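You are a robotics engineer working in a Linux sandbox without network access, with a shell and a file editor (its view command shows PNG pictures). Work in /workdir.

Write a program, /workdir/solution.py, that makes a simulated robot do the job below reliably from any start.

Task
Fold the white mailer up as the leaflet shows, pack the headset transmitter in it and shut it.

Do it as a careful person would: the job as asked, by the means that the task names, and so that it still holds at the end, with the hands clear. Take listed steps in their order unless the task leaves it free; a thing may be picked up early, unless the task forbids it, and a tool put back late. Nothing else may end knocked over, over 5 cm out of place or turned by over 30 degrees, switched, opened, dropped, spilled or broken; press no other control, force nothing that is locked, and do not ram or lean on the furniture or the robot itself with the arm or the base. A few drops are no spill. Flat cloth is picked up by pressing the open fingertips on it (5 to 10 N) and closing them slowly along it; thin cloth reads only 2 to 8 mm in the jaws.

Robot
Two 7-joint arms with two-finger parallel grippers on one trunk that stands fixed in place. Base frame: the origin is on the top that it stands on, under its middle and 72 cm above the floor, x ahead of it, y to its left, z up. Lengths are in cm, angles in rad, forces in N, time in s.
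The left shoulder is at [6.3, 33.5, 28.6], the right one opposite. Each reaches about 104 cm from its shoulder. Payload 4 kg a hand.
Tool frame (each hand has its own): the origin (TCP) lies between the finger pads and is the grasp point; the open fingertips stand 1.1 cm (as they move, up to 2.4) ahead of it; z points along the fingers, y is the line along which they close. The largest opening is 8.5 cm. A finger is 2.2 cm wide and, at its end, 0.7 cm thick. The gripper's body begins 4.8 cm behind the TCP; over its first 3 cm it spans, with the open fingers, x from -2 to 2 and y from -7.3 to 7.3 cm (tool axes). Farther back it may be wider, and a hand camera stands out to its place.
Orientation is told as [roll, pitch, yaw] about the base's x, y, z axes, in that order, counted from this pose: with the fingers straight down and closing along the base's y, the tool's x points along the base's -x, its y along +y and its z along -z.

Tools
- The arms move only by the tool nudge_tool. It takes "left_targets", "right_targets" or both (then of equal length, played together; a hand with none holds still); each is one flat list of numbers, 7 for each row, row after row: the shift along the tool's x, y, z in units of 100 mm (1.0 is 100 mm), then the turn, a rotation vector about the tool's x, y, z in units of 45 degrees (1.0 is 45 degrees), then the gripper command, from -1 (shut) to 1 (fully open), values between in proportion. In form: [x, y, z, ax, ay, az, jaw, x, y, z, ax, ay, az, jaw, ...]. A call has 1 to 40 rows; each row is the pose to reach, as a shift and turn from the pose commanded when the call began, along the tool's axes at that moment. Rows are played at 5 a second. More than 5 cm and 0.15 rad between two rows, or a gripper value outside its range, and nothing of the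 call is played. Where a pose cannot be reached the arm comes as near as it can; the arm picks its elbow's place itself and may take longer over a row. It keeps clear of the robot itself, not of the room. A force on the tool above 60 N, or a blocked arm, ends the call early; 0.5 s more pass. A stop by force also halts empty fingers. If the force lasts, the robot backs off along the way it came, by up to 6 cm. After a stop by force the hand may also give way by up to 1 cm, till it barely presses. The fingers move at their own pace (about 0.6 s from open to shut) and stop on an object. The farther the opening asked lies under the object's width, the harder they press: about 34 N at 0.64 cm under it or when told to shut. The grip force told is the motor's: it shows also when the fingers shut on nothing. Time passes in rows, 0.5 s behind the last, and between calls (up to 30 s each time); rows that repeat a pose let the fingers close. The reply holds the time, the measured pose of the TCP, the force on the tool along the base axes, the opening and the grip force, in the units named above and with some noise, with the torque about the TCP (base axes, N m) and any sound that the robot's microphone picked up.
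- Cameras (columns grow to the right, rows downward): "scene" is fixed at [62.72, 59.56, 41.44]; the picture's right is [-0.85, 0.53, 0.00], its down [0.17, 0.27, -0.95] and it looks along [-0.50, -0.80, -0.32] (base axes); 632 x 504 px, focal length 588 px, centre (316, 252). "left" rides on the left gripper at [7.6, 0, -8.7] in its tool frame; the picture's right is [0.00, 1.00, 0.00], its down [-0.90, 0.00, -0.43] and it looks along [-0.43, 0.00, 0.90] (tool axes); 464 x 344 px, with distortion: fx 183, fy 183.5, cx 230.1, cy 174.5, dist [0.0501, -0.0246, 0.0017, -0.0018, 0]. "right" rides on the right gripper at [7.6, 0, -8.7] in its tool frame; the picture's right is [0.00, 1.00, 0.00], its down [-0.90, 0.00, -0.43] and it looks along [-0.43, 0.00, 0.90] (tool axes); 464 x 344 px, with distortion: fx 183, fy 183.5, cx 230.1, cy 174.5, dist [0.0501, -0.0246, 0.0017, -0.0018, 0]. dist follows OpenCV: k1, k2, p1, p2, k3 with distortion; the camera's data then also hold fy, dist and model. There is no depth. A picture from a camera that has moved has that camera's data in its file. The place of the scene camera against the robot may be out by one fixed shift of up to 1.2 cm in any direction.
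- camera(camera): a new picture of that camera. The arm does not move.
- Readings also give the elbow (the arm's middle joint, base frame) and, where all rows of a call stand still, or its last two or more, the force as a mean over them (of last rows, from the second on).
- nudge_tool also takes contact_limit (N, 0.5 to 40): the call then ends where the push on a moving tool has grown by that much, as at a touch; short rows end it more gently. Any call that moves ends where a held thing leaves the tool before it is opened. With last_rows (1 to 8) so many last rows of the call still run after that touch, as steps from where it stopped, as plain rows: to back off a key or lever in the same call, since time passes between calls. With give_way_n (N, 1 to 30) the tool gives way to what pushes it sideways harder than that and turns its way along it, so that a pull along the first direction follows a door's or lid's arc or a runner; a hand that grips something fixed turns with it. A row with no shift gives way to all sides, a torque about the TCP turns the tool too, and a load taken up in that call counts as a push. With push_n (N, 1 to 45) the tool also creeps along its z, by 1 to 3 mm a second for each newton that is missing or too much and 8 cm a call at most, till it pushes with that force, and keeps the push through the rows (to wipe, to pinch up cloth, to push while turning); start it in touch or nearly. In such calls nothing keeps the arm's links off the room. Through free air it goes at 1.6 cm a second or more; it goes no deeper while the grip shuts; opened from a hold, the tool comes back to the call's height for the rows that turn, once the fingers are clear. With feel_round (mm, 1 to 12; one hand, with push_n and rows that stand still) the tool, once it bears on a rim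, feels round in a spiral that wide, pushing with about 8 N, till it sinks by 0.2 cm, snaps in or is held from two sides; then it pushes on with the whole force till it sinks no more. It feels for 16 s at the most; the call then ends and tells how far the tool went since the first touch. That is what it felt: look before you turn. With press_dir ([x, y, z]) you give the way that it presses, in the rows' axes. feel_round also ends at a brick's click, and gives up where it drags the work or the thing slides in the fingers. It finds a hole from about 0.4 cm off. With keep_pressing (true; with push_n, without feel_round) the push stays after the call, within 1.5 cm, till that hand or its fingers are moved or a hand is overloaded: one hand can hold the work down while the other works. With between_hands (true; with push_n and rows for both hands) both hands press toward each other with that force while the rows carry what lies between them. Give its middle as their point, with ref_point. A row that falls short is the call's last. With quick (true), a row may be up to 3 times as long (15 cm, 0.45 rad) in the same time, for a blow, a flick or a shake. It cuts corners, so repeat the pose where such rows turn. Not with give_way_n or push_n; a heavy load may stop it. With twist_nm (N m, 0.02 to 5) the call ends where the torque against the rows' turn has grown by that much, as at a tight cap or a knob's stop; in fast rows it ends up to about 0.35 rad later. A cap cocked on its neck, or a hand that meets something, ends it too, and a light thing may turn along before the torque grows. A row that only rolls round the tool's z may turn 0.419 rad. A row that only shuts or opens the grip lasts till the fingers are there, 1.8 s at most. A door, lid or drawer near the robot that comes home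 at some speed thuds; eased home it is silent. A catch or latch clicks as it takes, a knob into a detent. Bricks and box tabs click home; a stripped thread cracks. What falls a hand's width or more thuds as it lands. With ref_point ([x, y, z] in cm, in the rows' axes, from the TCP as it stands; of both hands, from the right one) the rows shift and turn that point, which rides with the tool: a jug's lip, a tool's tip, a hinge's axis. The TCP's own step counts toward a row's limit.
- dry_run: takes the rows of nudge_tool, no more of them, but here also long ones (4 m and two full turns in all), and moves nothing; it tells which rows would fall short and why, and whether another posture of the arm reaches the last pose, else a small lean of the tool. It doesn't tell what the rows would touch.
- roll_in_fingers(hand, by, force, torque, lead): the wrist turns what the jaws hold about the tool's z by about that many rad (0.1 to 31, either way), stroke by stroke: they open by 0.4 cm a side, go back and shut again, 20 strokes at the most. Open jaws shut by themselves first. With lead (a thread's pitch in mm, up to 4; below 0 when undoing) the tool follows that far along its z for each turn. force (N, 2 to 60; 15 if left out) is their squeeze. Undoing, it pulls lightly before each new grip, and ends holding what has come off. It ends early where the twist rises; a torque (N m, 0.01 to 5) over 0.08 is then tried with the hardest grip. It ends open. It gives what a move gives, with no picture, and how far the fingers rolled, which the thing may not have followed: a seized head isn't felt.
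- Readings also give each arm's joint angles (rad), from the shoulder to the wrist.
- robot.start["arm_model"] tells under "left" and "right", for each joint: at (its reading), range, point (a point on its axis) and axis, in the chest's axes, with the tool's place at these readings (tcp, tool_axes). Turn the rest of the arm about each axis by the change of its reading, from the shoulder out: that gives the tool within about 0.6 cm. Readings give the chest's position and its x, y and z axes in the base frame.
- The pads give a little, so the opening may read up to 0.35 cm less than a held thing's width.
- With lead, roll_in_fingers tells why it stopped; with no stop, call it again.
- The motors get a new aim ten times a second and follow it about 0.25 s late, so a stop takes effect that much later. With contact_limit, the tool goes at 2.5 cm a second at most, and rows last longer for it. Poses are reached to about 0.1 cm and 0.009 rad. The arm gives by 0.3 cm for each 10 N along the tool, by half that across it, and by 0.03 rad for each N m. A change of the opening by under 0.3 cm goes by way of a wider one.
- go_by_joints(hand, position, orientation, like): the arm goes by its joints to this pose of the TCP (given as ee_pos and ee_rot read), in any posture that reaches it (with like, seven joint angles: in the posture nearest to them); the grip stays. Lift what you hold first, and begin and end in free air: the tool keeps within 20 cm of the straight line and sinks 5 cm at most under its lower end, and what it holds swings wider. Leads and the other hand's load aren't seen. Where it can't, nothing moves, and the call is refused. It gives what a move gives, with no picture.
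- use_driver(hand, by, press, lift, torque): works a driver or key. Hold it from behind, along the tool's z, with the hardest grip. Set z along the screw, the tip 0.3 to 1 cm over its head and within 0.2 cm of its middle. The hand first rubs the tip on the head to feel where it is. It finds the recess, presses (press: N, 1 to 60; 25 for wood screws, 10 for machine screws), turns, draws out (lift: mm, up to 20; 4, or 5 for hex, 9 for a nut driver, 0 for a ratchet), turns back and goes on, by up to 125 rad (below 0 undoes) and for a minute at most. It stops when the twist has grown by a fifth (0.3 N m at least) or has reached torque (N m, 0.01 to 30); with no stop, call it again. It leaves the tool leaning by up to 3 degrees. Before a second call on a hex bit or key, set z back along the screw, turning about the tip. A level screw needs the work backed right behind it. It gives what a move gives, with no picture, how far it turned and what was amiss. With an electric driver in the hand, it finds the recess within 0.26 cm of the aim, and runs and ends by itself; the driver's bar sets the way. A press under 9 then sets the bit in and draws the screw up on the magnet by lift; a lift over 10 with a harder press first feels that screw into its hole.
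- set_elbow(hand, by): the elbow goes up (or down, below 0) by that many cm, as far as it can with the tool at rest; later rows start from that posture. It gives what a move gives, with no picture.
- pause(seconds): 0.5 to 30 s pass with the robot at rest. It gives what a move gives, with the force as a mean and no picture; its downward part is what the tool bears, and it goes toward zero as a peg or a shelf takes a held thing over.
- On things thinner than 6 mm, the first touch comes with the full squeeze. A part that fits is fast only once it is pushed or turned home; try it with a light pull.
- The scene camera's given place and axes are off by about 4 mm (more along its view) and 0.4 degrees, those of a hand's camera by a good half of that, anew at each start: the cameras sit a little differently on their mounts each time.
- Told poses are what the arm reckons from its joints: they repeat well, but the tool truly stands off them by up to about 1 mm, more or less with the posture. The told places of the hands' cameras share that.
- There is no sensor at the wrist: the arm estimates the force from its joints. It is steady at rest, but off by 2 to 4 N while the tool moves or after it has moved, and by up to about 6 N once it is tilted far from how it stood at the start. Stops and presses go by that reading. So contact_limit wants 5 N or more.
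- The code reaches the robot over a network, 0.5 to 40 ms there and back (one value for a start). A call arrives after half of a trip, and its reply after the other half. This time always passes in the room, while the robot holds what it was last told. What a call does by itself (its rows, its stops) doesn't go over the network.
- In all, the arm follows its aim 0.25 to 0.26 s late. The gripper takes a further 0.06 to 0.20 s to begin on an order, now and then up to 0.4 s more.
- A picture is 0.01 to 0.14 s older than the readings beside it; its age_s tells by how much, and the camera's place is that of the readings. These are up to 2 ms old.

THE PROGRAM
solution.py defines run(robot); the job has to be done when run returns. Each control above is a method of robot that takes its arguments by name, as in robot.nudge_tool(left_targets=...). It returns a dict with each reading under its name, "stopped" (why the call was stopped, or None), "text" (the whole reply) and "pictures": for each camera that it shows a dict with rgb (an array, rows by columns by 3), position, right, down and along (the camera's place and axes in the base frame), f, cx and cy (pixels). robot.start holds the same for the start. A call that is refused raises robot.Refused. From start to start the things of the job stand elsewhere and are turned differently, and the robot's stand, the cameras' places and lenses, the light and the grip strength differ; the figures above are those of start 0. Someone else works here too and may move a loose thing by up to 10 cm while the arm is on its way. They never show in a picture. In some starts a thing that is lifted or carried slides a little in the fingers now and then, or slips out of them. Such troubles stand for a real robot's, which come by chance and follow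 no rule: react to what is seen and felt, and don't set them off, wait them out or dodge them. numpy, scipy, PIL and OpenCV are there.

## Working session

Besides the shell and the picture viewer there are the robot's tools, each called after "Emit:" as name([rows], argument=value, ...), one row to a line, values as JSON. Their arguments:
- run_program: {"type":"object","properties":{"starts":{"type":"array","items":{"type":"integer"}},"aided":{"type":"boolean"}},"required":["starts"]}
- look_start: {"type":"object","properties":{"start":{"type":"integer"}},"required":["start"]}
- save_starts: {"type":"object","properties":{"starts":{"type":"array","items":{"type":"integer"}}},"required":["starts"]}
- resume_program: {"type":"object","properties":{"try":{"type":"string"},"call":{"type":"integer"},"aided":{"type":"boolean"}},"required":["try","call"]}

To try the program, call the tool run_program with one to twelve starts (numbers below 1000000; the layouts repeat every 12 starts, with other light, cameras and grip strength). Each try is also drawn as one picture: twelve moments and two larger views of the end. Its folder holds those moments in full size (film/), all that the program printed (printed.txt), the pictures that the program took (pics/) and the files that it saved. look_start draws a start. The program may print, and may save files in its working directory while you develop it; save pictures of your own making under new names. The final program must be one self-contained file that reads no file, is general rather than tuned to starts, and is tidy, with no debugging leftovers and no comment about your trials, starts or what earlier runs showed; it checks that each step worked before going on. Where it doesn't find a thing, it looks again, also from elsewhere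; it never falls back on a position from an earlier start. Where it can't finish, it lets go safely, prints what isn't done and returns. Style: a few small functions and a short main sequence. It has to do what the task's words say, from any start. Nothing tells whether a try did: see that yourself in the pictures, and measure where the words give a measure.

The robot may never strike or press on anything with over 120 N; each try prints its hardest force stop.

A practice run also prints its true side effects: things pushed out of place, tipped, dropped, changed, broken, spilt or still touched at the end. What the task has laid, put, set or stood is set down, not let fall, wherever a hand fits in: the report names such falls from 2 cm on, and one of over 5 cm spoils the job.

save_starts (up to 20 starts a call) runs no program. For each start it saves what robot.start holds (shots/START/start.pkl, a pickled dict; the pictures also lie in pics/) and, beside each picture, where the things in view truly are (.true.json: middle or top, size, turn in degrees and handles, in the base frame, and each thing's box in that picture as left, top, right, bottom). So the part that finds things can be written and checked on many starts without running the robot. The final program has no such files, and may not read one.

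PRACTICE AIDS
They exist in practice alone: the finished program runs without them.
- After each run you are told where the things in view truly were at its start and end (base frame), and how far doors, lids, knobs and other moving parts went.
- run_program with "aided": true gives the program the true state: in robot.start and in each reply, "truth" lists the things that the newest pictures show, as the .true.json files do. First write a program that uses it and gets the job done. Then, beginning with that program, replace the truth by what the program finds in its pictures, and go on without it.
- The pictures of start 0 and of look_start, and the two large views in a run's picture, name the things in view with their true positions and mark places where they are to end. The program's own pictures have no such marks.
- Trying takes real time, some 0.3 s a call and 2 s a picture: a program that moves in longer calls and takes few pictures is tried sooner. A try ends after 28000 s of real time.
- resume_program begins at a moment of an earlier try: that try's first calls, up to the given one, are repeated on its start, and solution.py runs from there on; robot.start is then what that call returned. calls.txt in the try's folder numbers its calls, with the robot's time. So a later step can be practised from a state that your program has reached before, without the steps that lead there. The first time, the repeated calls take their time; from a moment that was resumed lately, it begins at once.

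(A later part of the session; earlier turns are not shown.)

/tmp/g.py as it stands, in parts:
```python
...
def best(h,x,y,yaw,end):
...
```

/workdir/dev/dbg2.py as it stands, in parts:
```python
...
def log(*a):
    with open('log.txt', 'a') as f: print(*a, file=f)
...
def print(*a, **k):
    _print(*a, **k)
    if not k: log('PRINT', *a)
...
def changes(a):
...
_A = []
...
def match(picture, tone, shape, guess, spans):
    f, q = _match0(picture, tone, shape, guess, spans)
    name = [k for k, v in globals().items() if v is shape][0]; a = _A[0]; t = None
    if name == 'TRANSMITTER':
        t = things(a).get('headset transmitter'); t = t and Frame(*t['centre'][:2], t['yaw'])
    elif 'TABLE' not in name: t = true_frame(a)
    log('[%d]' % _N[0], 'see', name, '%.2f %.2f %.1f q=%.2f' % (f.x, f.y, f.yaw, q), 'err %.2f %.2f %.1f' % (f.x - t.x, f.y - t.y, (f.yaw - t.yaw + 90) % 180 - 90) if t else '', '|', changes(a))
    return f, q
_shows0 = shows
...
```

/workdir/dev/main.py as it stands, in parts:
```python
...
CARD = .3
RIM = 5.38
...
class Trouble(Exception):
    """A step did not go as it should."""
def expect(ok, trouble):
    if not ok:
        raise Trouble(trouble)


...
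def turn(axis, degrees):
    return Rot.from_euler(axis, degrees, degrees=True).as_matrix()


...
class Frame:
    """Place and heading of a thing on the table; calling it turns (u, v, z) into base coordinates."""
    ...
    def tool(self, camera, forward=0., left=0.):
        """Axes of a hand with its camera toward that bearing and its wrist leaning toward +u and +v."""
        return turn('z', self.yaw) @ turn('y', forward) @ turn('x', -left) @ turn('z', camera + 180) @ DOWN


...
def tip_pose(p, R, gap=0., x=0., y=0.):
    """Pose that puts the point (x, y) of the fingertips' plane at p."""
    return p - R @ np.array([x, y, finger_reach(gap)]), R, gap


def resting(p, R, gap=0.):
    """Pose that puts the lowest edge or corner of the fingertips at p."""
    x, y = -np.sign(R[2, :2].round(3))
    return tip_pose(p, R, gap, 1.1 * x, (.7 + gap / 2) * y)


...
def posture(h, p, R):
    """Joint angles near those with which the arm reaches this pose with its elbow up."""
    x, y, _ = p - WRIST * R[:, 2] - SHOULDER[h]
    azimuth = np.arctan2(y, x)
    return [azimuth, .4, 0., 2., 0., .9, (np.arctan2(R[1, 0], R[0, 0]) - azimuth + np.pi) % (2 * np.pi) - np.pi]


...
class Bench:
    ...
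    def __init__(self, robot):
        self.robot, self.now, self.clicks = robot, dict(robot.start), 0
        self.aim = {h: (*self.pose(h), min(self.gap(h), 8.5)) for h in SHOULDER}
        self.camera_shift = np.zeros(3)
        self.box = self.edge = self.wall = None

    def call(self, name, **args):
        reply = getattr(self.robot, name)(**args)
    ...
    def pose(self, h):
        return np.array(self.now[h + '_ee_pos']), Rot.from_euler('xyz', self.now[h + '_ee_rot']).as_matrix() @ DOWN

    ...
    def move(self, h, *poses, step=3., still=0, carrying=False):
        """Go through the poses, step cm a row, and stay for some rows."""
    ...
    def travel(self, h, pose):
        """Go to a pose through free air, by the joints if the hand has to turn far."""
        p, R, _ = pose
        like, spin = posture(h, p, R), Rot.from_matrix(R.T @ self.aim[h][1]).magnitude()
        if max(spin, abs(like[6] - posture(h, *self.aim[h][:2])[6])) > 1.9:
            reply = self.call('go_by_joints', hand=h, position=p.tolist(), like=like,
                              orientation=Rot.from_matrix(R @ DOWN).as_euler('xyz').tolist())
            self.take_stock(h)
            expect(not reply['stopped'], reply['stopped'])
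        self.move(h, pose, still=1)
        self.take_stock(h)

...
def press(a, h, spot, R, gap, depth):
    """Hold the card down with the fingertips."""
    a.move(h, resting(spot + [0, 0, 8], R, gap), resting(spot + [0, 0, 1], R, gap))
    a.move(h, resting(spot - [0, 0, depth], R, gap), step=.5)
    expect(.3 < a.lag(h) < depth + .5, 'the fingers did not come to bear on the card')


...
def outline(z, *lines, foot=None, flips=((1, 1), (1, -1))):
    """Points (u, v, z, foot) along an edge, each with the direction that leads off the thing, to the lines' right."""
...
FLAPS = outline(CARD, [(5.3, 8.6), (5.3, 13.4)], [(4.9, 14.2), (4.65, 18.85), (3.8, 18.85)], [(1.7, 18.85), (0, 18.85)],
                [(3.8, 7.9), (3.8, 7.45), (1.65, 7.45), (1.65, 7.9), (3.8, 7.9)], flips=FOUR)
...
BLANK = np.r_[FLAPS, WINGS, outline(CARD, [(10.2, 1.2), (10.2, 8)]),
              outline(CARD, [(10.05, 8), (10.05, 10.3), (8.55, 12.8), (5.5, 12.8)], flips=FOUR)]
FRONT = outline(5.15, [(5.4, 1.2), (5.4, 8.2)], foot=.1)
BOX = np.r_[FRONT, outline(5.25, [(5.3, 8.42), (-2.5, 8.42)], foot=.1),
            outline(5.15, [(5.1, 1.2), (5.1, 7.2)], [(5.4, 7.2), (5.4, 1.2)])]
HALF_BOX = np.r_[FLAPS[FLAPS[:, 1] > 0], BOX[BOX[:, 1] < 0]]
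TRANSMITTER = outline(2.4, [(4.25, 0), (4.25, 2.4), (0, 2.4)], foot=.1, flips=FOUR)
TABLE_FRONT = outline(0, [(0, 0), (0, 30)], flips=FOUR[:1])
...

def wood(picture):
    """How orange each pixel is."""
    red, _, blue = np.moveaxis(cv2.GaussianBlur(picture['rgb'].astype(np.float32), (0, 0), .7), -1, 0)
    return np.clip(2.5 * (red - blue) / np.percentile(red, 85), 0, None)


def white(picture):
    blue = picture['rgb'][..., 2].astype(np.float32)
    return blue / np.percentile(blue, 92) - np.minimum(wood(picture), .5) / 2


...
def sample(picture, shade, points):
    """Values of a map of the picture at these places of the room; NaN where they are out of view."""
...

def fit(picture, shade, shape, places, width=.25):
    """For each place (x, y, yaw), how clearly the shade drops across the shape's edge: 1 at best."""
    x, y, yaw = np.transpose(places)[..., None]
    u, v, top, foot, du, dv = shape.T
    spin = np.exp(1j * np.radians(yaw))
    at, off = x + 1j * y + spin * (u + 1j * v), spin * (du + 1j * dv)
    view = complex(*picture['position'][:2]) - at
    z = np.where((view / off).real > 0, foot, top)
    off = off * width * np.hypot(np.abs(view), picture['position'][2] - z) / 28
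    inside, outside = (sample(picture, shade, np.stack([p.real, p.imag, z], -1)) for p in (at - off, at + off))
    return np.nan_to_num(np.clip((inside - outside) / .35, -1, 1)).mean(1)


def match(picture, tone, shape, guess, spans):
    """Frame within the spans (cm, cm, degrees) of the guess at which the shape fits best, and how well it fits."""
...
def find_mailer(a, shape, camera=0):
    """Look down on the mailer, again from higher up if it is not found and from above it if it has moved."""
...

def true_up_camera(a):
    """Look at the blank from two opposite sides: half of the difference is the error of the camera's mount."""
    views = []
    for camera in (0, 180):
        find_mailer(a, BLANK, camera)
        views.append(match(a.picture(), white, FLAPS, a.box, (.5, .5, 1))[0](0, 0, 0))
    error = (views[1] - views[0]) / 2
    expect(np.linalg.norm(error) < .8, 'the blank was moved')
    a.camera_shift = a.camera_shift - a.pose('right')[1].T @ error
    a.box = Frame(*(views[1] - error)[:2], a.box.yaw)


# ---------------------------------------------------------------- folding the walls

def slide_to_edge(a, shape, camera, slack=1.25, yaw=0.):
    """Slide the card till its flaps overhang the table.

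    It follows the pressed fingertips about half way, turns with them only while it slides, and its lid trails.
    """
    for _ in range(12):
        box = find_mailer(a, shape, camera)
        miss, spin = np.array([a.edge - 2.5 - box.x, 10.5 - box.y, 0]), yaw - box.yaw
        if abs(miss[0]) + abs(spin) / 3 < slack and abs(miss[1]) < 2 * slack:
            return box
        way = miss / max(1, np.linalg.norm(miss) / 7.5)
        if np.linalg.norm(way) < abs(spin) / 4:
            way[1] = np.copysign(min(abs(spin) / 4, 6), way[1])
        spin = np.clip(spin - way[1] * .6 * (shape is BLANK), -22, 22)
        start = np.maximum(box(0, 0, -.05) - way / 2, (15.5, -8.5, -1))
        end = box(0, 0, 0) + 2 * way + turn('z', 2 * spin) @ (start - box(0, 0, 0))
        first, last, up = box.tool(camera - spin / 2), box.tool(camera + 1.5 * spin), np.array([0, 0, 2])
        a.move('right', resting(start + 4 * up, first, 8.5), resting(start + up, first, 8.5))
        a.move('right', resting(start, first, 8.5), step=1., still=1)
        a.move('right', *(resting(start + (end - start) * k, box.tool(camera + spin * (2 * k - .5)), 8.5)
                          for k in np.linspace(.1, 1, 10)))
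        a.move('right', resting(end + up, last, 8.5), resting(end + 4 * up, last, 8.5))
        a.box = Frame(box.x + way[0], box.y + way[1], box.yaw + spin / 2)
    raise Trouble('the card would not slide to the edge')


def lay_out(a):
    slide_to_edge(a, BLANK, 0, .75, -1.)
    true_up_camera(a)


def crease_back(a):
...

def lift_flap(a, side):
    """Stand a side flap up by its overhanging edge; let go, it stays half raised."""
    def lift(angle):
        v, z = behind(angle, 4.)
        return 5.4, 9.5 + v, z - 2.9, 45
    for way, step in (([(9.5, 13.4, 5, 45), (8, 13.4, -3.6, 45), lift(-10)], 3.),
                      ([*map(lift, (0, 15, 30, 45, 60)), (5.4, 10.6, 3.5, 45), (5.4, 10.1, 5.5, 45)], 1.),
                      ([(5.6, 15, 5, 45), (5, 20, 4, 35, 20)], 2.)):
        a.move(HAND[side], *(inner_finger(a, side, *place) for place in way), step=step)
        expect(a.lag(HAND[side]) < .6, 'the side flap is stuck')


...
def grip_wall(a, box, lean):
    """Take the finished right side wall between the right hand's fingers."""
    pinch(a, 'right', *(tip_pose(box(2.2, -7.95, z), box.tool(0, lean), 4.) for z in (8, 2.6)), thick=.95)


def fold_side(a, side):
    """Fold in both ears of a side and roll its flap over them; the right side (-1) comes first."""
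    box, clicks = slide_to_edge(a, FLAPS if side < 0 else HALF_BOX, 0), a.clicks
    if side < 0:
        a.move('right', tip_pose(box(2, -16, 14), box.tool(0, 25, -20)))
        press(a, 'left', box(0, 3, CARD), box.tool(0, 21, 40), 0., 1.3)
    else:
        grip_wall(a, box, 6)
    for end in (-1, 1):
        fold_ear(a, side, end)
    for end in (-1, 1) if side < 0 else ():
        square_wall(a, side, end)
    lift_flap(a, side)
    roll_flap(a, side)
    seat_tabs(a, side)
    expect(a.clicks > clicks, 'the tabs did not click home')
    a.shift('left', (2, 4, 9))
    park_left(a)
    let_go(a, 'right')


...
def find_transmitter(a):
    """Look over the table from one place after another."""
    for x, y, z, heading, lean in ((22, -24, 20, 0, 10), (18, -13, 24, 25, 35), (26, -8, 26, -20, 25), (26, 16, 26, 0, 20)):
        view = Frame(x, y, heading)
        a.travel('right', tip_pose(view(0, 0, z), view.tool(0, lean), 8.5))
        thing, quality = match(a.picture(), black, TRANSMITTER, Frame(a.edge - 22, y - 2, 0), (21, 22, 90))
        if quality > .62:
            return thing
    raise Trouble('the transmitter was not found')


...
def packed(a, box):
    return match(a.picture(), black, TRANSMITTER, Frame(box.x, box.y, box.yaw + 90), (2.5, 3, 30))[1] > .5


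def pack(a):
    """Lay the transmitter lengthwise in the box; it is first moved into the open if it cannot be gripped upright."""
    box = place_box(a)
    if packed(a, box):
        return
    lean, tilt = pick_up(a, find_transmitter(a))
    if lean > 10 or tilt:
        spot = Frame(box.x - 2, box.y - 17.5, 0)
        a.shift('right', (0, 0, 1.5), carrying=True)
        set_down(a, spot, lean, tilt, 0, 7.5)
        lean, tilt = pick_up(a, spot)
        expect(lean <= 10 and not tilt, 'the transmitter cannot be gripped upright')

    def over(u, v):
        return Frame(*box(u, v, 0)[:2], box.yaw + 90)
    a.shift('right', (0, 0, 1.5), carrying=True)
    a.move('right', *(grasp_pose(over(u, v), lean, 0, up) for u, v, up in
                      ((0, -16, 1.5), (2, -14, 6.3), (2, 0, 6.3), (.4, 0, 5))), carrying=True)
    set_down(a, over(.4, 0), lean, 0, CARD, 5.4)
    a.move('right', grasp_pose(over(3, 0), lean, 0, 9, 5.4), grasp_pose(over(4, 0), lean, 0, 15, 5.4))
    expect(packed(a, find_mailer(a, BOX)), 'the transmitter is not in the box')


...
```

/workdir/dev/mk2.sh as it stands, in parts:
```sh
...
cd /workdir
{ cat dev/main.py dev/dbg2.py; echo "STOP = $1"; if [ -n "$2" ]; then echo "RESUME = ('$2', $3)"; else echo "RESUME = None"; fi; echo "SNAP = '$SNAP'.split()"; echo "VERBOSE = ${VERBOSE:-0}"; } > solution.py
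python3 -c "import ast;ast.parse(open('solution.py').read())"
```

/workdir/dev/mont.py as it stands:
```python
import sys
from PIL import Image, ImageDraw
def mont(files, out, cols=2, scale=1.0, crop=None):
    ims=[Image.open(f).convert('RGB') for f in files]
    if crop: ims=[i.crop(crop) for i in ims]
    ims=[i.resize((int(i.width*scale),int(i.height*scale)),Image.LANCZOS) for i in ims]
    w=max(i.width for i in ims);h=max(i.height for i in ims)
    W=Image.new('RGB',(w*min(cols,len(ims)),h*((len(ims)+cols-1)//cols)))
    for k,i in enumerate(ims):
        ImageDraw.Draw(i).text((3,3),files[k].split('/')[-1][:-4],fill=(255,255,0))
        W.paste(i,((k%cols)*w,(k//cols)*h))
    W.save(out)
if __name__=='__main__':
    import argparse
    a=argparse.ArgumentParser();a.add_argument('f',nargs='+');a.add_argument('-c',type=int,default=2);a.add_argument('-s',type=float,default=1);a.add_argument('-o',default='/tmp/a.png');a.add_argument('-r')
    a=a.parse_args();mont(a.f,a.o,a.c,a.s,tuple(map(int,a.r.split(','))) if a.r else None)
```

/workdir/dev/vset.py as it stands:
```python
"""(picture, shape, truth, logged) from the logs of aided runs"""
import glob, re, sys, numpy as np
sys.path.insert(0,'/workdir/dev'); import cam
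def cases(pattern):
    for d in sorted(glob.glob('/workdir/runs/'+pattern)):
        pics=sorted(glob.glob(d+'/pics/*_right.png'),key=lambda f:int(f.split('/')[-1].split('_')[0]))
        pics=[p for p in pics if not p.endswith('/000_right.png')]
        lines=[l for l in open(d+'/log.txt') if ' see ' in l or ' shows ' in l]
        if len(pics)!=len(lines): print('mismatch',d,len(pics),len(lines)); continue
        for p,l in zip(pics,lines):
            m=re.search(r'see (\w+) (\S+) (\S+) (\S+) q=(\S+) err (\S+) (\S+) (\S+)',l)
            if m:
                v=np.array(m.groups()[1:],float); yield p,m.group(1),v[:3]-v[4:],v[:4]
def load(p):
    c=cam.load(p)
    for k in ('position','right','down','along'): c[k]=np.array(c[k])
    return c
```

View /tmp/a.png

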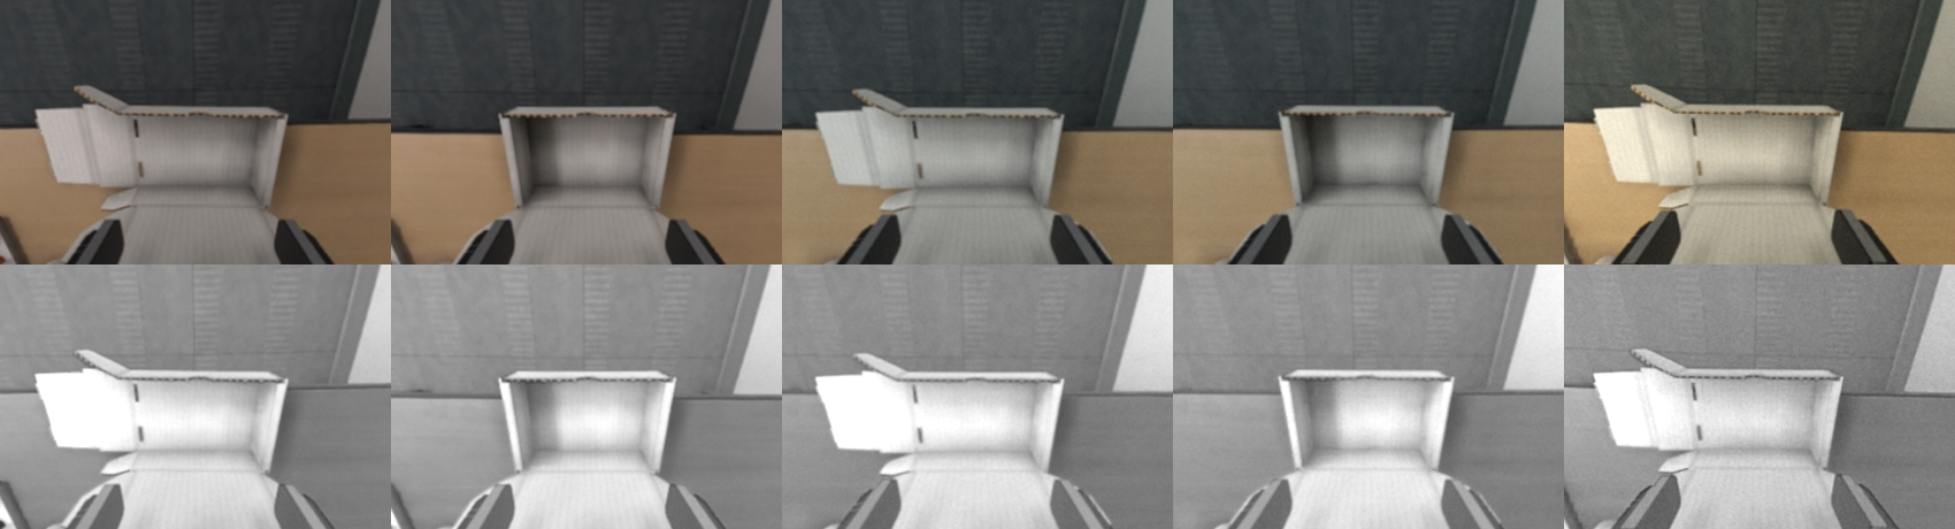

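```bash
cd /workdir && cat > /tmp/v2.py <<'EOF'
exec(open('/workdir/dev/main.py').read()); exec(open('/workdir/dev/vset.py').read())
R={}
for pat in ('029*','030*'):
  for p,n,t,old in cases(pat):
    if n!='BOX': continue
    c=load(p); box=Frame(*t)
    grid=np.array([[box(u,v,2.5) for u in np.linspace(-2.5,2.5,11)] for v in np.linspace(-5,5,21)])
    rim=np.array([[box(u,v,RIM) for u in np.linspace(-2,4,9)] for v in (-7.95,7.95)])
    blue=c['rgb'][...,2]; r=np.percentile(sample(c,blue,grid),25)/np.median(sample(c,blue,rim))
    R.setdefault(p.split('/')[3],[]).append(round(float(r),2))
for k,v in R.items(): print(k,v)
EOF
python3 /tmp/v2.py; awk '/=== mark 10/,/=== mark 11/' runs/030_start19/log.txt | cut -c1-200 | head -50
```

```text
029_start1 [0.77, 0.77, 0.76, 0.76, 0.8, 0.77, 0.76, 0.76, 0.78, 0.75, 0.77, 0.76, 0.79]
029_start11 [0.75, 0.72, 0.69, 0.71, 0.7]
029_start4 [0.84, 0.81, 0.81, 0.84, 0.82, 0.82, 0.81, 0.81, 0.83, 0.8, 0.82, 0.83, 0.83]
029_start7 [0.84, 0.82, 0.75, 0.79, 0.8, 0.86, 0.77, 0.75, 0.75, 0.76, 0.81, 0.82, 0.82, 0.78]
030_start12 [0.76, 0.76, 0.77, 0.76, 0.77, 0.32, 0.32]
030_start15 [0.86, 0.85, 0.81, 0.8, 0.85, 0.36, 0.36, 0.38]
030_start18 [0.8, 0.81, 0.77, 0.78, 0.8, 0.35, 0.35]
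030_start19 [0.83, 0.8, 0.76, 0.75, 0.8, 0.32, 0.33, 0.33]
=== mark 10 pack the transmitter call 216 t 439.9 shift [-0.13  0.22 -0.  ] 17:38:12
[218] see BOX 23.42 4.90 0.1 q=0.87 err 0.00 -0.20 0.1 | 
[219] see TRANSMITTER 25.37 7.51 90.5 q=0.37 err 25.77 30.41 53.5 | 
[221] see TRANSMITTER 21.77 -45.31 0.8 q=0.34 err 22.17 -22.41 -36.2 | 
[223] see TRANSMITTER -0.59 -23.17 37.3 q=0.86 err -0.19 -0.27 0.3 | 
[225] see TRANSMITTER -0.04 -22.95 36.0 q=0.81 err 0.36 -0.05 -1.0 | 
[226] pick_up:689 r lag[-0.1  -0.02 -0.  ] F2 g7.52 q4=2.53 | 
[227] pick_up:690 r lag[-0.04 -0.03 -0.02] F1 g7.52 q4=2.52 | 
[228] pick_up:692 r lag[-0.04 -0.03 -0.01] F2 g4.80 q4=2.52 | T=[-0.3,-23.1,1.2]/37/0
[229] pack:716 r lag[-0.02  0.02  0.02] F2 g4.80 q4=2.53 | T=[-0.3,-23.1,2.8]/37/0
[230] set_down:698 r lag[-0.   -0.02 -0.06] F2 g4.80 q4=1.98 | T=[21.1,-12.6,2.1]/0/0
[231] set_down:699 r lag[-0.07 -0.01  0.09] F4 g4.80 q4=1.99 | T=[21.1,-12.6,1.2]/0/0
[235] see TRANSMITTER 20.74 -12.67 0.7 q=0.78 err -0.36 -0.07 0.7 | 
[236] pick_up:689 r lag[ 0.05 -0.06 -0.01] F1 g7.52 q4=2.48 | 
[237] pick_up:690 r lag[ 0.03 -0.04 -0.  ] F2 g7.52 q4=2.50 | 
[238] pick_up:692 r lag[ 0.03 -0.05  0.02] F2 g4.80 q4=2.50 | T=[21.1,-12.7,1.2]/1/0
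[239] pack:723 r lag[-0.02 -0.05  0.02] F1 g4.80 q4=2.49 | T=[21.1,-12.7,2.7]/1/0
[240] pack:724 r lag[ 0.03  0.01 -0.  ] F0 g4.80 q4=1.92 | T=[23.9,5.2,6.2]/90/0
[241] set_down:698 r lag[ 0.02 -0.06  0.01] F2 g4.80 q4=1.95 | T=[23.9,5.1,2.5]/90/0
[242] set_down:699 r lag[-0.08 -0.04  0.06] F2 g4.80 q4=1.95 | M=[23.4,5.1,0.1]/90/0 T=[23.8,5.2,1.5]/90/0
[243] set_down:700 r lag[-0.08 -0.04  0.06] F3 g5.44 q4=1.95 | M=[23.4,5.1,0.2]/90/0
[247] see BOX 23.35 4.85 0.4 q=0.87 err -0.07 -0.25 0.4 | 
[248] see TRANSMITTER 23.96 5.17 90.4 q=0.40 err 0.16 -0.03 0.4 | 
PRINT Could not pack the transmitter: the transmitter is not in the box
[257] see BOX 23.34 4.84 0.5 q=0.90 err -0.08 -0.26 0.5 | 
[258] see TRANSMITTER 23.90 5.20 90.5 q=0.41 err 0.10 0.00 0.5 | 
[260] see TRANSMITTER 12.30 -45.01 0.3 q=0.34 err -11.50 -50.21 -89.7 | 
[262] see TRANSMITTER 1.68 -1.93 63.1 q=0.48 err -22.12 -7.13 -26.9 | 
[264] see TRANSMITTER 2.13 -1.44 79.1 q=0.46 err -21.67 -6.64 -10.9 | 
[266] see TRANSMITTER 24.65 7.56 90.2 q=0.48 err 0.85 2.36 0.2 | 
PRINT Could not pack the transmitter: the transmitter was not found
[275] see BOX 23.33 4.86 0.4 q=0.89 err -0.09 -0.24 0.4 | 
[276] see TRANSMITTER 23.92 5.18 90.9 q=0.40 err 0.12 -0.02 0.9 | 
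   ! stop stopped in row 11 (right hand): the arm was blocked (upper arm on something outside); the commanded pose is no
PRINT Could not pack the transmitter: stopped in row 11 (right hand): the arm was blocked (upper arm on something outside); the commanded pose is now the measured one
   ! stop stopped in row 2 (right hand): the arm was blocked (upper arm on something outside); the commanded pose is now
PRINT The right hand could not back off: stopped in row 2 (right hand): the arm was blocked (upper arm on something outside); the commanded pose is now the measured one
PRINT GAVE UP
```

```bash
cd /workdir && python3 - <<'EOF'
import pickle,glob,numpy as np
np.set_printoptions(precision=2,suppress=True,linewidth=200)
for r in ('030_start19','030_start12'):
    for k in range(13):
        try: n,d,now=pickle.load(open(f'runs/{r}/mark{k}.pkl','rb'))
        except: continue
        print(r[-2:],k,'R',np.array(now['right_joint angles']),np.array(now['right_elbow']).round(0),'L',np.array(now['left_joint angles']),np.array(now['left_elbow']).round(0))
EOF
ls runs/030_start19 runs/030_start19/film
```

```text
19 0 R [-1.34 -0.55 -0.98  2.2  -0.46  1.3  -2.57] [  0. -11.  64.] L [ 0.53  0.72 -0.2   0.78  0.13  1.65  2.48] [30. 20. 60.]
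19 1 R [-1.34 -0.55 -0.98  2.2  -0.46  1.3  -2.57] [  0. -11.  64.] L [ 0.01  0.53  0.01  1.6  -0.01  1.35  0.01] [27. 33. 65.]
19 2 R [ 1.36  0.52  0.26  1.61 -0.15  1.04  2.08] [ 11. -13.  65.] L [ 0.01  0.53  0.01  1.6  -0.01  1.35  0.01] [27. 33. 65.]
19 3 R [ 0.84  0.57 -0.55  1.6   0.33  1.06  1.65] [ 21. -17.  64.] L [0.   0.53 0.01 1.56 0.   1.4  0.  ] [27. 33. 65.]
19 4 R [ 0.98  0.7  -0.38  1.83  0.54  0.69  1.43] [ 22. -11.  61.] L [ 0.    0.53  0.01  1.56 -0.    1.41  0.  ] [27. 33. 65.]
19 5 R [ 0.69  0.5  -0.51  1.31  0.24  1.4   1.95] [ 22. -21.  66.] L [ 0.    0.52  0.01  1.57 -0.01  1.4   0.01] [27. 34. 65.]
19 6 R [ 1.39  0.43  0.5   1.83 -0.34  1.02 -0.75] [ 10. -16.  67.] L [ 0.02  0.53  0.03  1.56 -0.01  1.4   0.02] [27. 33. 65.]
19 7 R [ 1.28  0.55  0.43  1.88 -0.41  0.86 -0.64] [ 13. -12.  64.] L [ 0.1   0.53  0.15  1.57 -0.06  1.4   0.07] [27. 31. 65.]
19 8 R [ 0.98  0.06  0.24  2.07 -0.28  0.86  0.21] [  8. -31.  71.] L [ 0.1   0.53  0.15  1.57 -0.06  1.41  0.07] [27. 32. 65.]
19 9 R [ 0.64  0.49  0.45  2.08 -0.7   1.2   0.18] [ 23. -22.  66.] L [ 0.07  0.53  0.12  1.58 -0.05  1.39  0.06] [27. 32. 65.]
19 10 R [ 1.48  0.23  0.79  2.38 -0.87  0.54 -1.55] [  8. -23.  69.] L [ 0.14  0.53  0.22  1.57 -0.08  1.4   0.09] [27. 31. 65.]
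12 0 R [-1.67 -0.46 -0.98  1.99 -0.38  1.43 -2.35] [  7. -14.  66.] L [ 0.42  0.67 -0.31  0.9   0.19  1.59  2.47] [30. 23. 62.]
12 1 R [-1.67 -0.46 -0.98  1.99 -0.38  1.43 -2.35] [  7. -14.  66.] L [0.01 0.53 0.02 1.6  0.   1.36 0.  ] [27. 33. 65.]
12 2 R [ 1.23  0.56  0.23  1.53 -0.14  1.07  2.15] [ 14. -12.  64.] L [0.01 0.53 0.02 1.6  0.   1.36 0.  ] [27. 33. 65.]
12 3 R [ 0.85  0.59 -0.38  1.51  0.24  1.08  1.85] [ 22. -16.  64.] L [ 0.    0.53  0.01  1.57 -0.    1.4   0.  ] [27. 34. 65.]
12 4 R [ 0.98  0.7  -0.26  1.8   0.4   0.66  1.65] [ 21. -11.  61.] L [ 0.    0.53  0.    1.56 -0.    1.41  0.  ] [27. 34. 65.]
12 5 R [ 0.72  0.51 -0.36  1.25  0.18  1.4   2.09] [ 22. -20.  65.] L [ 0.    0.53  0.01  1.57 -0.    1.4   0.  ] [27. 34. 65.]
12 6 R [ 1.3   0.5   0.55  1.73 -0.38  1.08 -0.62] [ 12. -14.  65.] L [-0.07  0.53 -0.1   1.56  0.04  1.4  -0.04] [27. 35. 65.]
12 7 R [ 1.17  0.62  0.46  1.74 -0.42  0.95 -0.5 ] [ 16. -10.  63.] L [ 0.04  0.52  0.05  1.57 -0.01  1.4   0.02] [27. 33. 65.]
12 8 R [ 1.06  0.08  0.34  2.05 -0.3   0.87  0.25] [  8. -30.  70.] L [ 0.02  0.52  0.04  1.57 -0.02  1.4   0.02] [27. 33. 65.]
12 9 R [ 0.67  0.52  0.48  2.04 -0.71  1.23  0.18] [ 23. -20.  65.] L [ 0.02  0.53  0.03  1.57 -0.01  1.4   0.01] [27. 33. 65.]
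12 10 R [ 1.53  0.28  0.9   2.35 -0.92  0.61 -1.46] [  7. -21.  69.] L [ 0.08  0.52  0.13  1.57 -0.05  1.4   0.06] [27. 32. 65.]
12 11 R [ 1.49  0.45  0.54  1.78 -0.27  0.99 -0.82] [  8. -15.  66.] L [ 0.08  0.52  0.13  1.57 -0.05  1.4   0.06] [27. 32. 65.]
12 12 R [ 1.18  0.43 -0.01  1.86  0.01  0.84  1.97] [ 13. -17.  67.] L [ 0.24  0.54  0.38  1.59 -0.15  1.4   0.17] [27. 28. 65.]
runs/030_start19:
calls.txt
film
film.png
log.txt
mark0.pkl
mark1.pkl
mark10.pkl
mark2.pkl
mark3.pkl
mark4.pkl
mark5.pkl
mark6.pkl
mark7.pkl
mark8.pkl
mark9.pkl
pics
printed.txt
solution.py

runs/030_start19/film:
00_0s.png
01_24s.png
02_50s.png
03_99s.png
04_132s.png
05_168s.png
06_198s.png
07_247s.png
08_303s.png
09_380s.png
10_440s.png
11_522s.png
```

View /workdir/runs/030_start19/film.png

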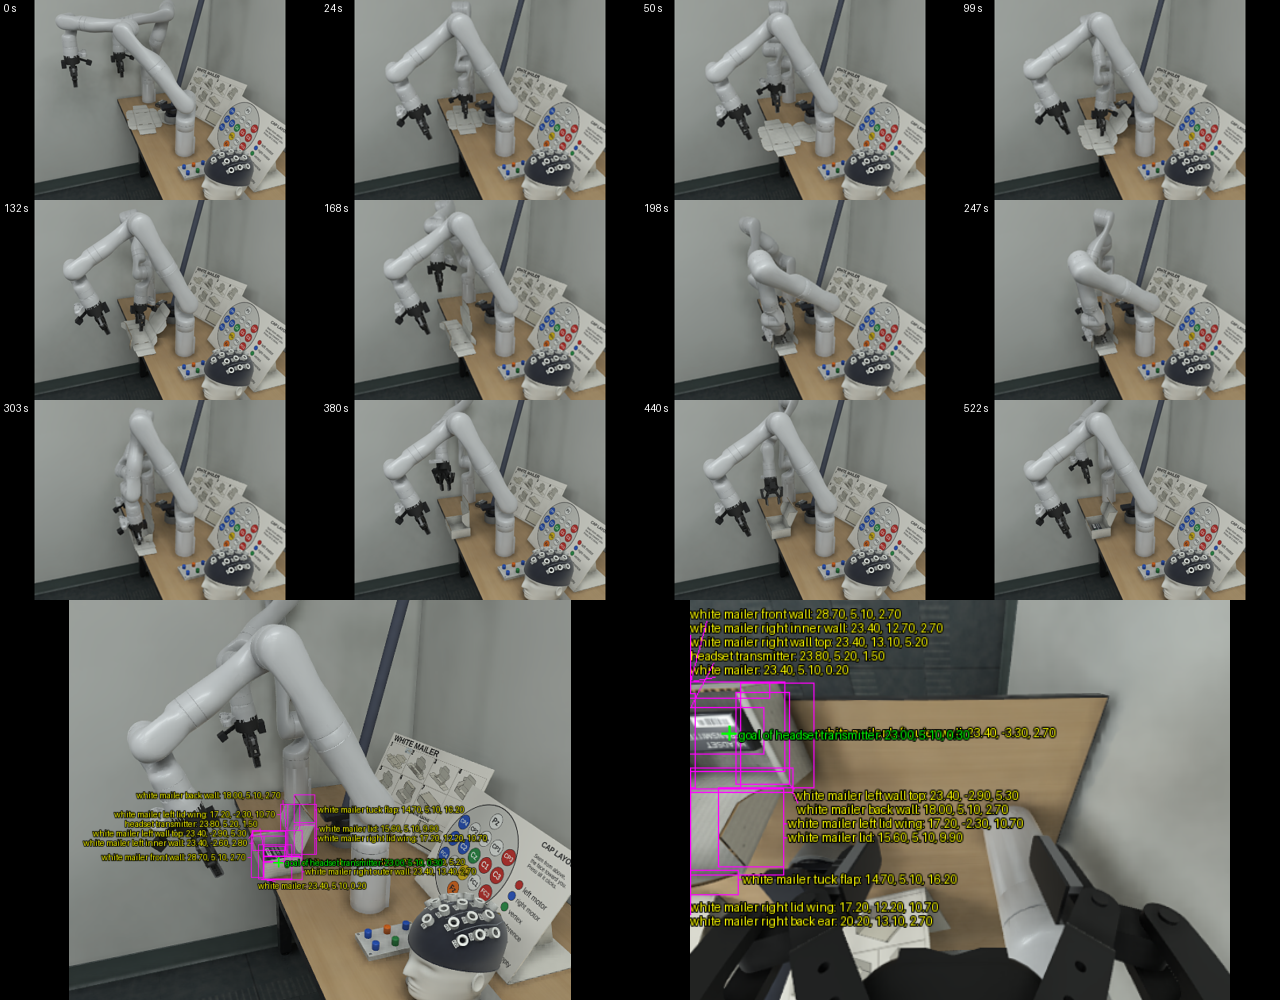

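```bash
cd /workdir && ls *.png dev/*.png /tmp/*.png 2>/dev/null | head -30; ls runs/002_start0/pics runs/003_start0/pics | head -40
```

```text
/tmp/a.png
/tmp/m0.png
/tmp/m1.png
runs/002_start0/pics:
000_left.json
000_left.png
000_right.json
000_right.png
000_scene.json
000_scene.png
003_right.json
003_right.png
004_scene.json
004_scene.png
006_right.json
006_right.png
010_right.json
010_right.png
011_scene.json
011_scene.png

runs/003_start0/pics:
000_left.json
000_left.png
000_right.json
000_right.png
000_scene.json
000_scene.png
011_scene.json
011_scene.png
013_scene.json
013_scene.png
016_right.json
016_right.png
017_scene.json
017_scene.png
```

```bash
cd /workdir && python3 dev/mont.py runs/002_start0/pics/003_right.png runs/002_start0/pics/006_right.png runs/002_start0/pics/010_right.png -c 3 -s 1.4
```

```text
(no output)
```

View /tmp/a.png

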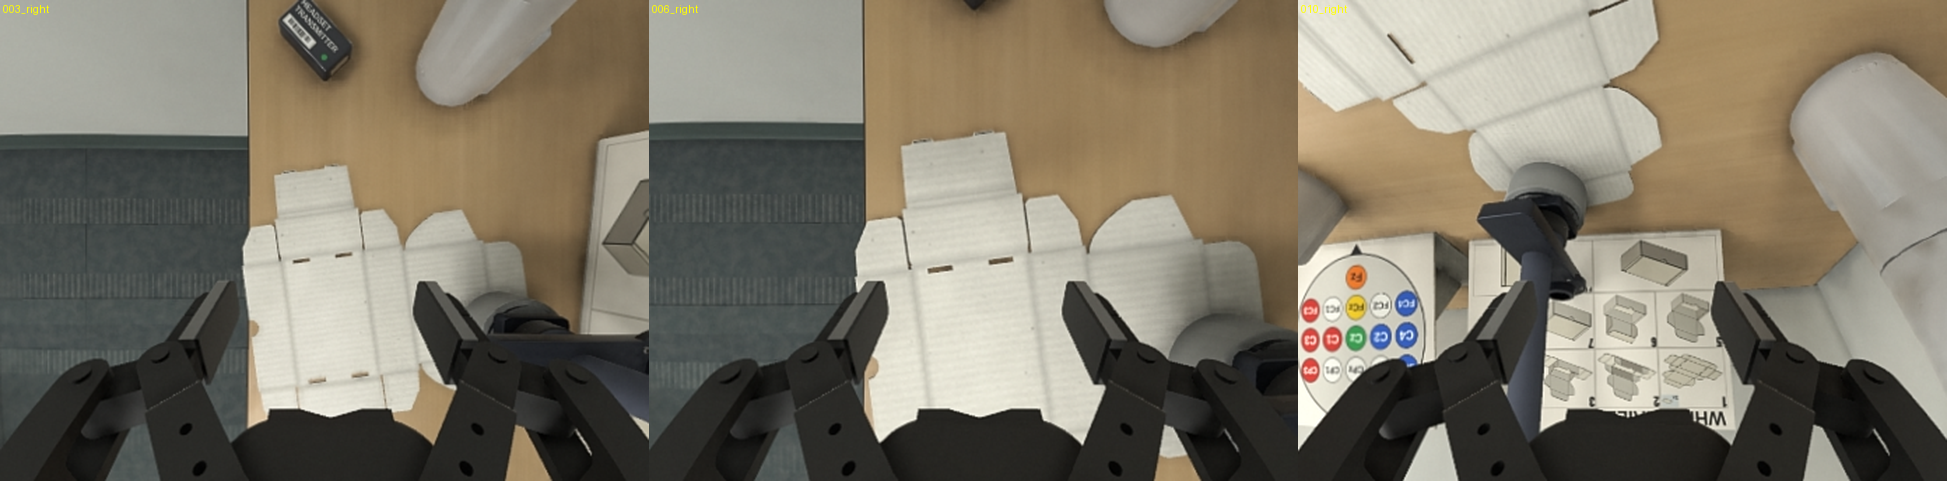

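```bash
cd /workdir && python3 - <<'EOF'
import cv2,numpy as np,glob
a=cv2.imread('runs/002_start0/pics/010_right.png')[160:320,110:320][::-1,::-1]
b=cv2.imread(sorted(glob.glob('runs/030_start19/pics/*scene.png'))[5])[160:330,370:550]
c=cv2.imread(sorted(glob.glob('runs/030_start18/pics/*scene.png'))[0])[0:170,230:520]
r=lambda i:cv2.resize(i,(int(i.shape[1]*560/i.shape[0]),560),interpolation=cv2.INTER_CUBIC)
cv2.imwrite('/tmp/a.png',np.hstack([r(a),r(b)]))
EOF
```

```text
(no output)
```

View /tmp/a.png

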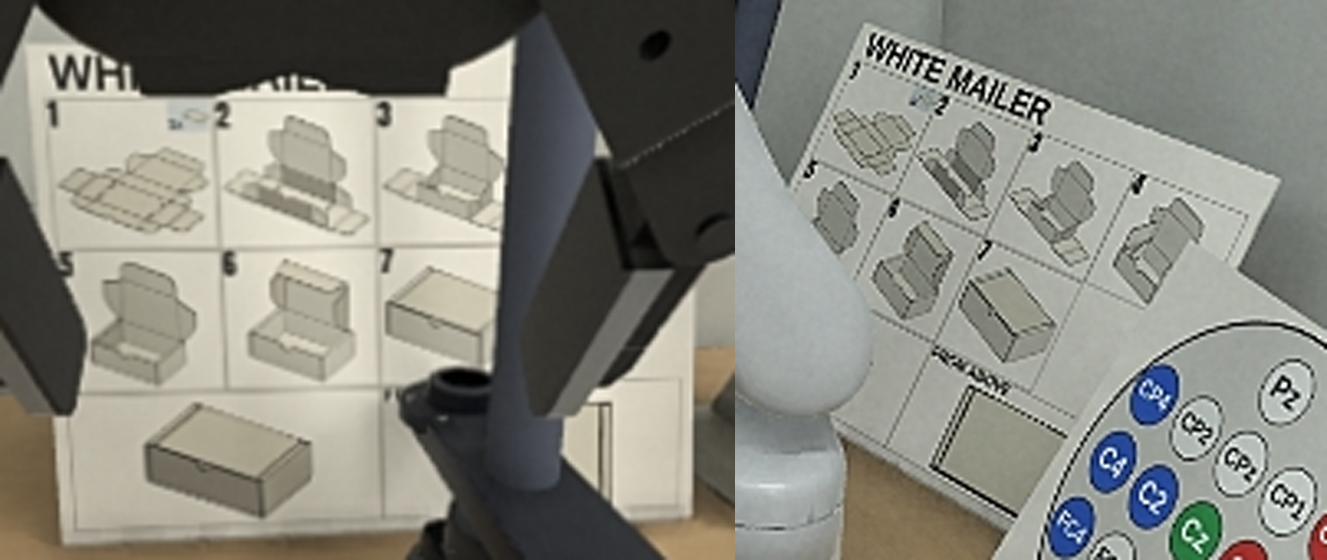

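```bash
cd /workdir && python3 - <<'EOF'
s=open('dev/main.py').read()
def rep(a,b,n=1):
    global s
    assert s.count(a)>=1,a
    s=s.replace(a,b)
# vision
rep("FRONT = outline(5.15, [(5.4, 1.2), (5.4, 8.2)], foot=.1)","FRONT = outline(5.15, [(5.32, 1.2), (5.32, 8.2)], foot=.1)")
rep("HALF_BOX = np.r_[FLAPS[FLAPS[:, 1] > 0], BOX[BOX[:, 1] < 0]]\n","")
rep("""def wood(picture):
    \"\"\"How orange each pixel is.\"\"\"
    red, _, blue = np.moveaxis(cv2.GaussianBlur(picture['rgb'].astype(np.float32), (0, 0), .7), -1, 0)
""","""def half(shape, side):
    return shape[side * shape[:, 1] > 0]


def wood(picture, cast=1.):
    \"\"\"How orange each pixel is, in a light whose red is that many times its blue.\"\"\"
    red, _, blue = np.moveaxis(cv2.GaussianBlur(picture['rgb'].astype(np.float32), (0, 0), .7), -1, 0)
""")
rep("np.clip(2.5 * (red - blue) / np.percentile(red, 85), 0, None)","np.clip(2.5 * (red - cast * blue) / np.percentile(red, 85), 0, None)")
rep("""    blue = picture['rgb'][..., 2].astype(np.float32)
    return blue / np.percentile(blue, 92) - np.minimum(wood(picture), .5) / 2
""","""    red, _, blue = np.moveaxis(picture['rgb'].astype(np.float32), -1, 0)
    level = np.percentile(blue, 92)
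    return blue / level - np.minimum(wood(picture, np.median((red / (blue + 1))[blue >= level])), .5) / 2
""")
i=s.index('def true_up_camera'); j=s.index('# ---------------------------------------------------------------- folding the walls')
s=s[:i]+'''def true_up_camera(a):
    """Look at the blank from two opposite sides: its size tells the camera's height, the difference its sideways error."""
    shots = [(find_mailer(a, BLANK, camera), a.picture()) for camera in (0, 180)]

    def views(rise):
        return [match(dict(shot, position=shot['position'] + [0, 0, rise]), white, FLAPS, box, (.5, .5, 1)) for box, shot in shots]
    rise = max(np.linspace(-.8, .8, 17), key=lambda rise: sum(quality for _, quality in views(rise)))
    first, second = (box(0, 0, 0) for box, _ in views(rise))
    expect(np.linalg.norm(first - second) < 1.6, 'the blank was moved')
    a.camera_shift = a.camera_shift + a.pose('right')[1].T @ ((first - second) / 2 + [0, 0, rise])


'''+s[j:]
rep("""def fit(picture, shade, shape, places, width=.25):
    \"\"\"For each place (x, y, yaw), how clearly the shade drops across the shape's edge: 1 at best.\"\"\"""","""def fit(picture, shade, shape, places, width=.25):
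    \"\"\"For each place (x, y, yaw), how clearly the shade drops across the shape's edge: nearly 1 at best.\"\"\"""")
rep("np.nan_to_num(np.clip((inside - outside) / .35, -1, 1)).mean(1)","np.nan_to_num(np.tanh((inside - outside) / .25)).mean(1)")
# sliding
i=s.index('def slide_to_edge'); j=s.index('def lay_out')
s=s[:i]+'''def slide_to_edge(a, shape, camera, slack=1.25, yaw=0.):
    """Slide the card till its flaps overhang the table.

    It lags behind the pressed fingertips, the more the longer the stroke; it turns only while it slides, and a flat lid trails.
    """
    flat, lid_up = shape is BLANK, shape is not BLANK and camera == 0
    for _ in range(12):
        box = find_mailer(a, shape, camera)
        miss, spin = np.array([a.edge - 2.5 - box.x, 10.5 - box.y, 0]), yaw - box.yaw
        if abs(miss[0]) + abs(spin) / 3 < slack and abs(miss[1]) < 2 * slack:
            return box
        way = miss / max(1, np.linalg.norm(miss) / 7.5)
        if np.linalg.norm(way) < abs(spin) / 4:
            way[1] = np.copysign(min(abs(spin) / 4, 6), way[1])
        gain = min(1.1 + .2 * flat + .1 * np.linalg.norm(way), 1.75)
        spin = np.clip(spin - way[1] * .6 * flat, -22, 22) * gain * 1.2
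        start = box(1, 0, -.05) if lid_up else np.maximum(box(0, 0, -.05) - way / 2, (15.5, -8.5, -1))
        end = box(0, 0, 0) + gain * way + turn('z', spin) @ (start - box(0, 0, 0))

        def hand(k, up=0.):
            R = Frame(0, 0, box.yaw + spin * (k - .25 * flat)).tool(camera, 10 * lid_up)
            return resting(start + (end - start) * k + [0, 0, up], R, 8.5)
        a.move('right', hand(0, 8), hand(0, 2))
        a.move('right', hand(0), step=1., still=1)
        a.move('right', *map(hand, np.linspace(.1, 1, 10)))
        a.move('right', hand(1, 2), hand(1, 8))
        a.box = Frame(box.x + way[0], box.y + way[1], box.yaw + spin / 3)
    raise Trouble('the card would not slide to the edge')


'''+s[j:]
rep("        self.box = self.edge = self.wall = None\n","        self.box = self.edge = self.wall = None\n        self.raised = set()\n")
i=s.index('def fold_side'); j=s.index("    lift_flap(a, side)\n")
s=s[:i]+'''def fold_side(a, side):
    """Fold in both ears of a side and roll its flap over them; the right side (-1) comes first."""
    shape = np.r_[half(FLAPS if side < 0 else BOX, -side), FRONT if side in a.raised else half(FLAPS, side)]
    box, clicks = slide_to_edge(a, shape, 0), a.clicks
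    if side < 0:
        a.move('right', tip_pose(box(2, -16, 14), box.tool(0, 25, -20)))
        press(a, 'left', box(0, 3, CARD), box.tool(0, 21, 40), 0., 1.3)
    else:
        grip_wall(a, box, 6)
    if side not in a.raised:
        for work, end in itertools.product((fold_ear, square_wall) if side < 0 else (fold_ear,), (-1, 1)):
            work(a, side, end)
        a.raised.add(side)
'''+s[j:]
rep("""    return match(a.picture(), black, TRANSMITTER, Frame(box.x, box.y, box.yaw + 90), (2.5, 3, 30))[1] > .5
""","""    \"\"\"Whether something much darker than the rim covers the middle of the box.\"\"\"
    picture = a.picture()
    middle, rim = (sample(picture, picture['rgb'][..., 2], np.array([[box(u, v, z) for u in np.arange(-2.5, 3, .5)] for v in span]))
                   for span, z in ((np.arange(-5, 5.5, .5), 2.5), ((-7.95, 7.95), RIM)))
    return np.percentile(middle, 25) < .53 * np.median(rim)
""")
rep(", (26, -8, 26, -20, 25), (26, 16, 26, 0, 20)):",", (26, -8, 26, -20, 25)):")
rep("(2, -14, 6.3), (2, 0, 6.3)","(2, -14, 6.8), (2, 0, 6.8)")
rep("""        \"\"\"Go to a pose through free air, by the joints if the hand has to turn far.\"\"\"
        p, R, _ = pose
        like, spin = posture(h, p, R), Rot.from_matrix(R.T @ self.aim[h][1]).magnitude()
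        if max(spin, abs(like[6] - posture(h, *self.aim[h][:2])[6])) > 1.9:
""","""        \"\"\"Go to a pose through free air; by the joints if the hand has to turn far or the elbow leans toward the wall.\"\"\"
        p, R, _ = pose
        like, spin = posture(h, p, R), Rot.from_matrix(R.T @ self.aim[h][1]).magnitude()
        leaning = p[1] < -12 and self.now[h + '_joint angles'][2] < 0
        if leaning or max(spin, abs(like[6] - posture(h, *self.aim[h][:2])[6])) > 1.9:
""")
rep("""    azimuth = np.arctan2(y, x)
    return [azimuth, .4, 0., 2., 0., .9, (np.arctan2(R[1, 0], R[0, 0]) - azimuth + np.pi) % (2 * np.pi) - np.pi]
""","""    azimuth, inward = np.arctan2(y, x), .4 * (p[1] < -12)
    twist = (np.arctan2(R[1, 0], R[0, 0]) - azimuth + np.pi) % (2 * np.pi) - np.pi
    return [azimuth + inward, .4, inward, 2., 0., .9, twist]
""")
open('dev/main.py','w').write(s)
d=open('dev/dbg2.py').read()
d=d.replace("""    name = [k for k, v in globals().items() if v is shape][0]; a = _A[0]; t = None
""","""    if spans[0] < 1: return f, q
    name = ([k for k, v in globals().items() if v is shape] + ['SIDE'])[0]; a = _A[0]; t = None
""")
d=d.replace("""else '', '|', changes(a))
    return f, q""","""else '', 'E', np.round(a.now['right_elbow'][:2]), '|', changes(a))
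    return f, q""")
d+='''_packed0 = packed
def packed(a, box):
    r = _packed0(a, box); log('   shows PACKED', r); return r
_tuc0 = true_up_camera
def true_up_camera(a):
    _tuc0(a); log('   shows TRUE'); log('   shows UP', a.camera_shift)
'''
open('dev/dbg2.py','w').write(d)
EOF
sed -i 's/^def find_mailer_DUMMY//' dev/main.py; python3 - <<'EOF'
exec(open('/workdir/dev/main.py').read()); exec(open('/workdir/dev/vset.py').read())
HALF_BOX=np.r_[half(FLAPS,1),half(BOX,-1)]
G={}; rng=np.random.default_rng(0)
for pat in ('029*','030*'):
  for p,n,t,old in cases(pat):
    c=load(p); key=(n,'front' if c['along'][0]<0 else 'back'); run=p.split('/')[3]
    if n=='TRANSMITTER':
        if old[3]>.7 and np.hypot(*(old[:2]-t[:2]))<1:
            f,q=match(c,black,TRANSMITTER,Frame(*(t+rng.uniform(-1,1,3)*[5,5,50])),(11,11,90)); G.setdefault(key,{}).setdefault(run,[]).append((q,np.hypot(f.x-t[0],f.y-t[1])))
        continue
    if len(G.get(key,{}).get(run,[]))>=(2 if n!='FLAPS' else 9) or old[3]<.55: continue
    f,q=match(c,white,globals()[n],Frame(*(t+rng.uniform(-1,1,3)*[3,3,5])),(13,16,45))
    G.setdefault(key,{}).setdefault(run,[]).append((q,np.hypot(f.x-t[0],f.y-t[1])))
for k,d in sorted(G.items()): print(k,' '.join('%s:%.2f/%.1f'%(r[9:],min(x[0] for x in v),max(x[1] for x in v)) for r,v in d.items()))
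EOF
```

```text
('BLANK', 'back') 1:0.90/0.2 11:0.93/0.3 4:0.90/0.4 7:0.91/0.2 12:0.81/0.4 14:0.82/0.4 15:0.78/0.3 18:0.90/0.4 19:0.94/0.4 21:0.89/0.3
('BLANK', 'front') 1:0.84/0.2 11:0.83/0.2 4:0.83/0.4 7:0.91/0.2 12:0.81/0.2 14:0.80/0.3 15:0.79/0.2 18:0.84/0.1 19:0.93/0.2 21:0.91/0.6
('BOX', 'front') 1:0.83/0.0 4:0.85/0.2 7:0.83/0.2 12:0.73/0.5 15:0.71/0.2 18:0.81/0.1 19:0.86/0.2
('FLAPS', 'back') 1:0.74/0.2 11:0.74/0.4 4:0.73/0.4 7:0.75/0.3 12:0.60/0.4 14:0.61/0.5 15:0.61/0.3 18:0.70/0.4 19:0.75/0.4 21:0.70/0.3
('FLAPS', 'front') 1:0.84/0.1 11:0.85/0.2 4:0.84/0.3 7:0.86/0.2 12:0.58/0.4 14:0.69/0.3 15:0.71/0.2 18:0.81/0.1 19:0.86/0.2 21:0.81/0.5
('HALF_BOX', 'front') 1:0.85/0.0 11:0.87/0.3 4:0.88/0.2 7:0.90/0.2 12:0.73/0.5 14:0.78/0.5 15:0.76/0.2 18:0.84/0.1 19:0.90/0.1 21:0.81/0.7
('TRANSMITTER', 'front') 12:0.77/0.5 15:0.76/0.6 18:0.76/0.4 19:0.77/0.5
```

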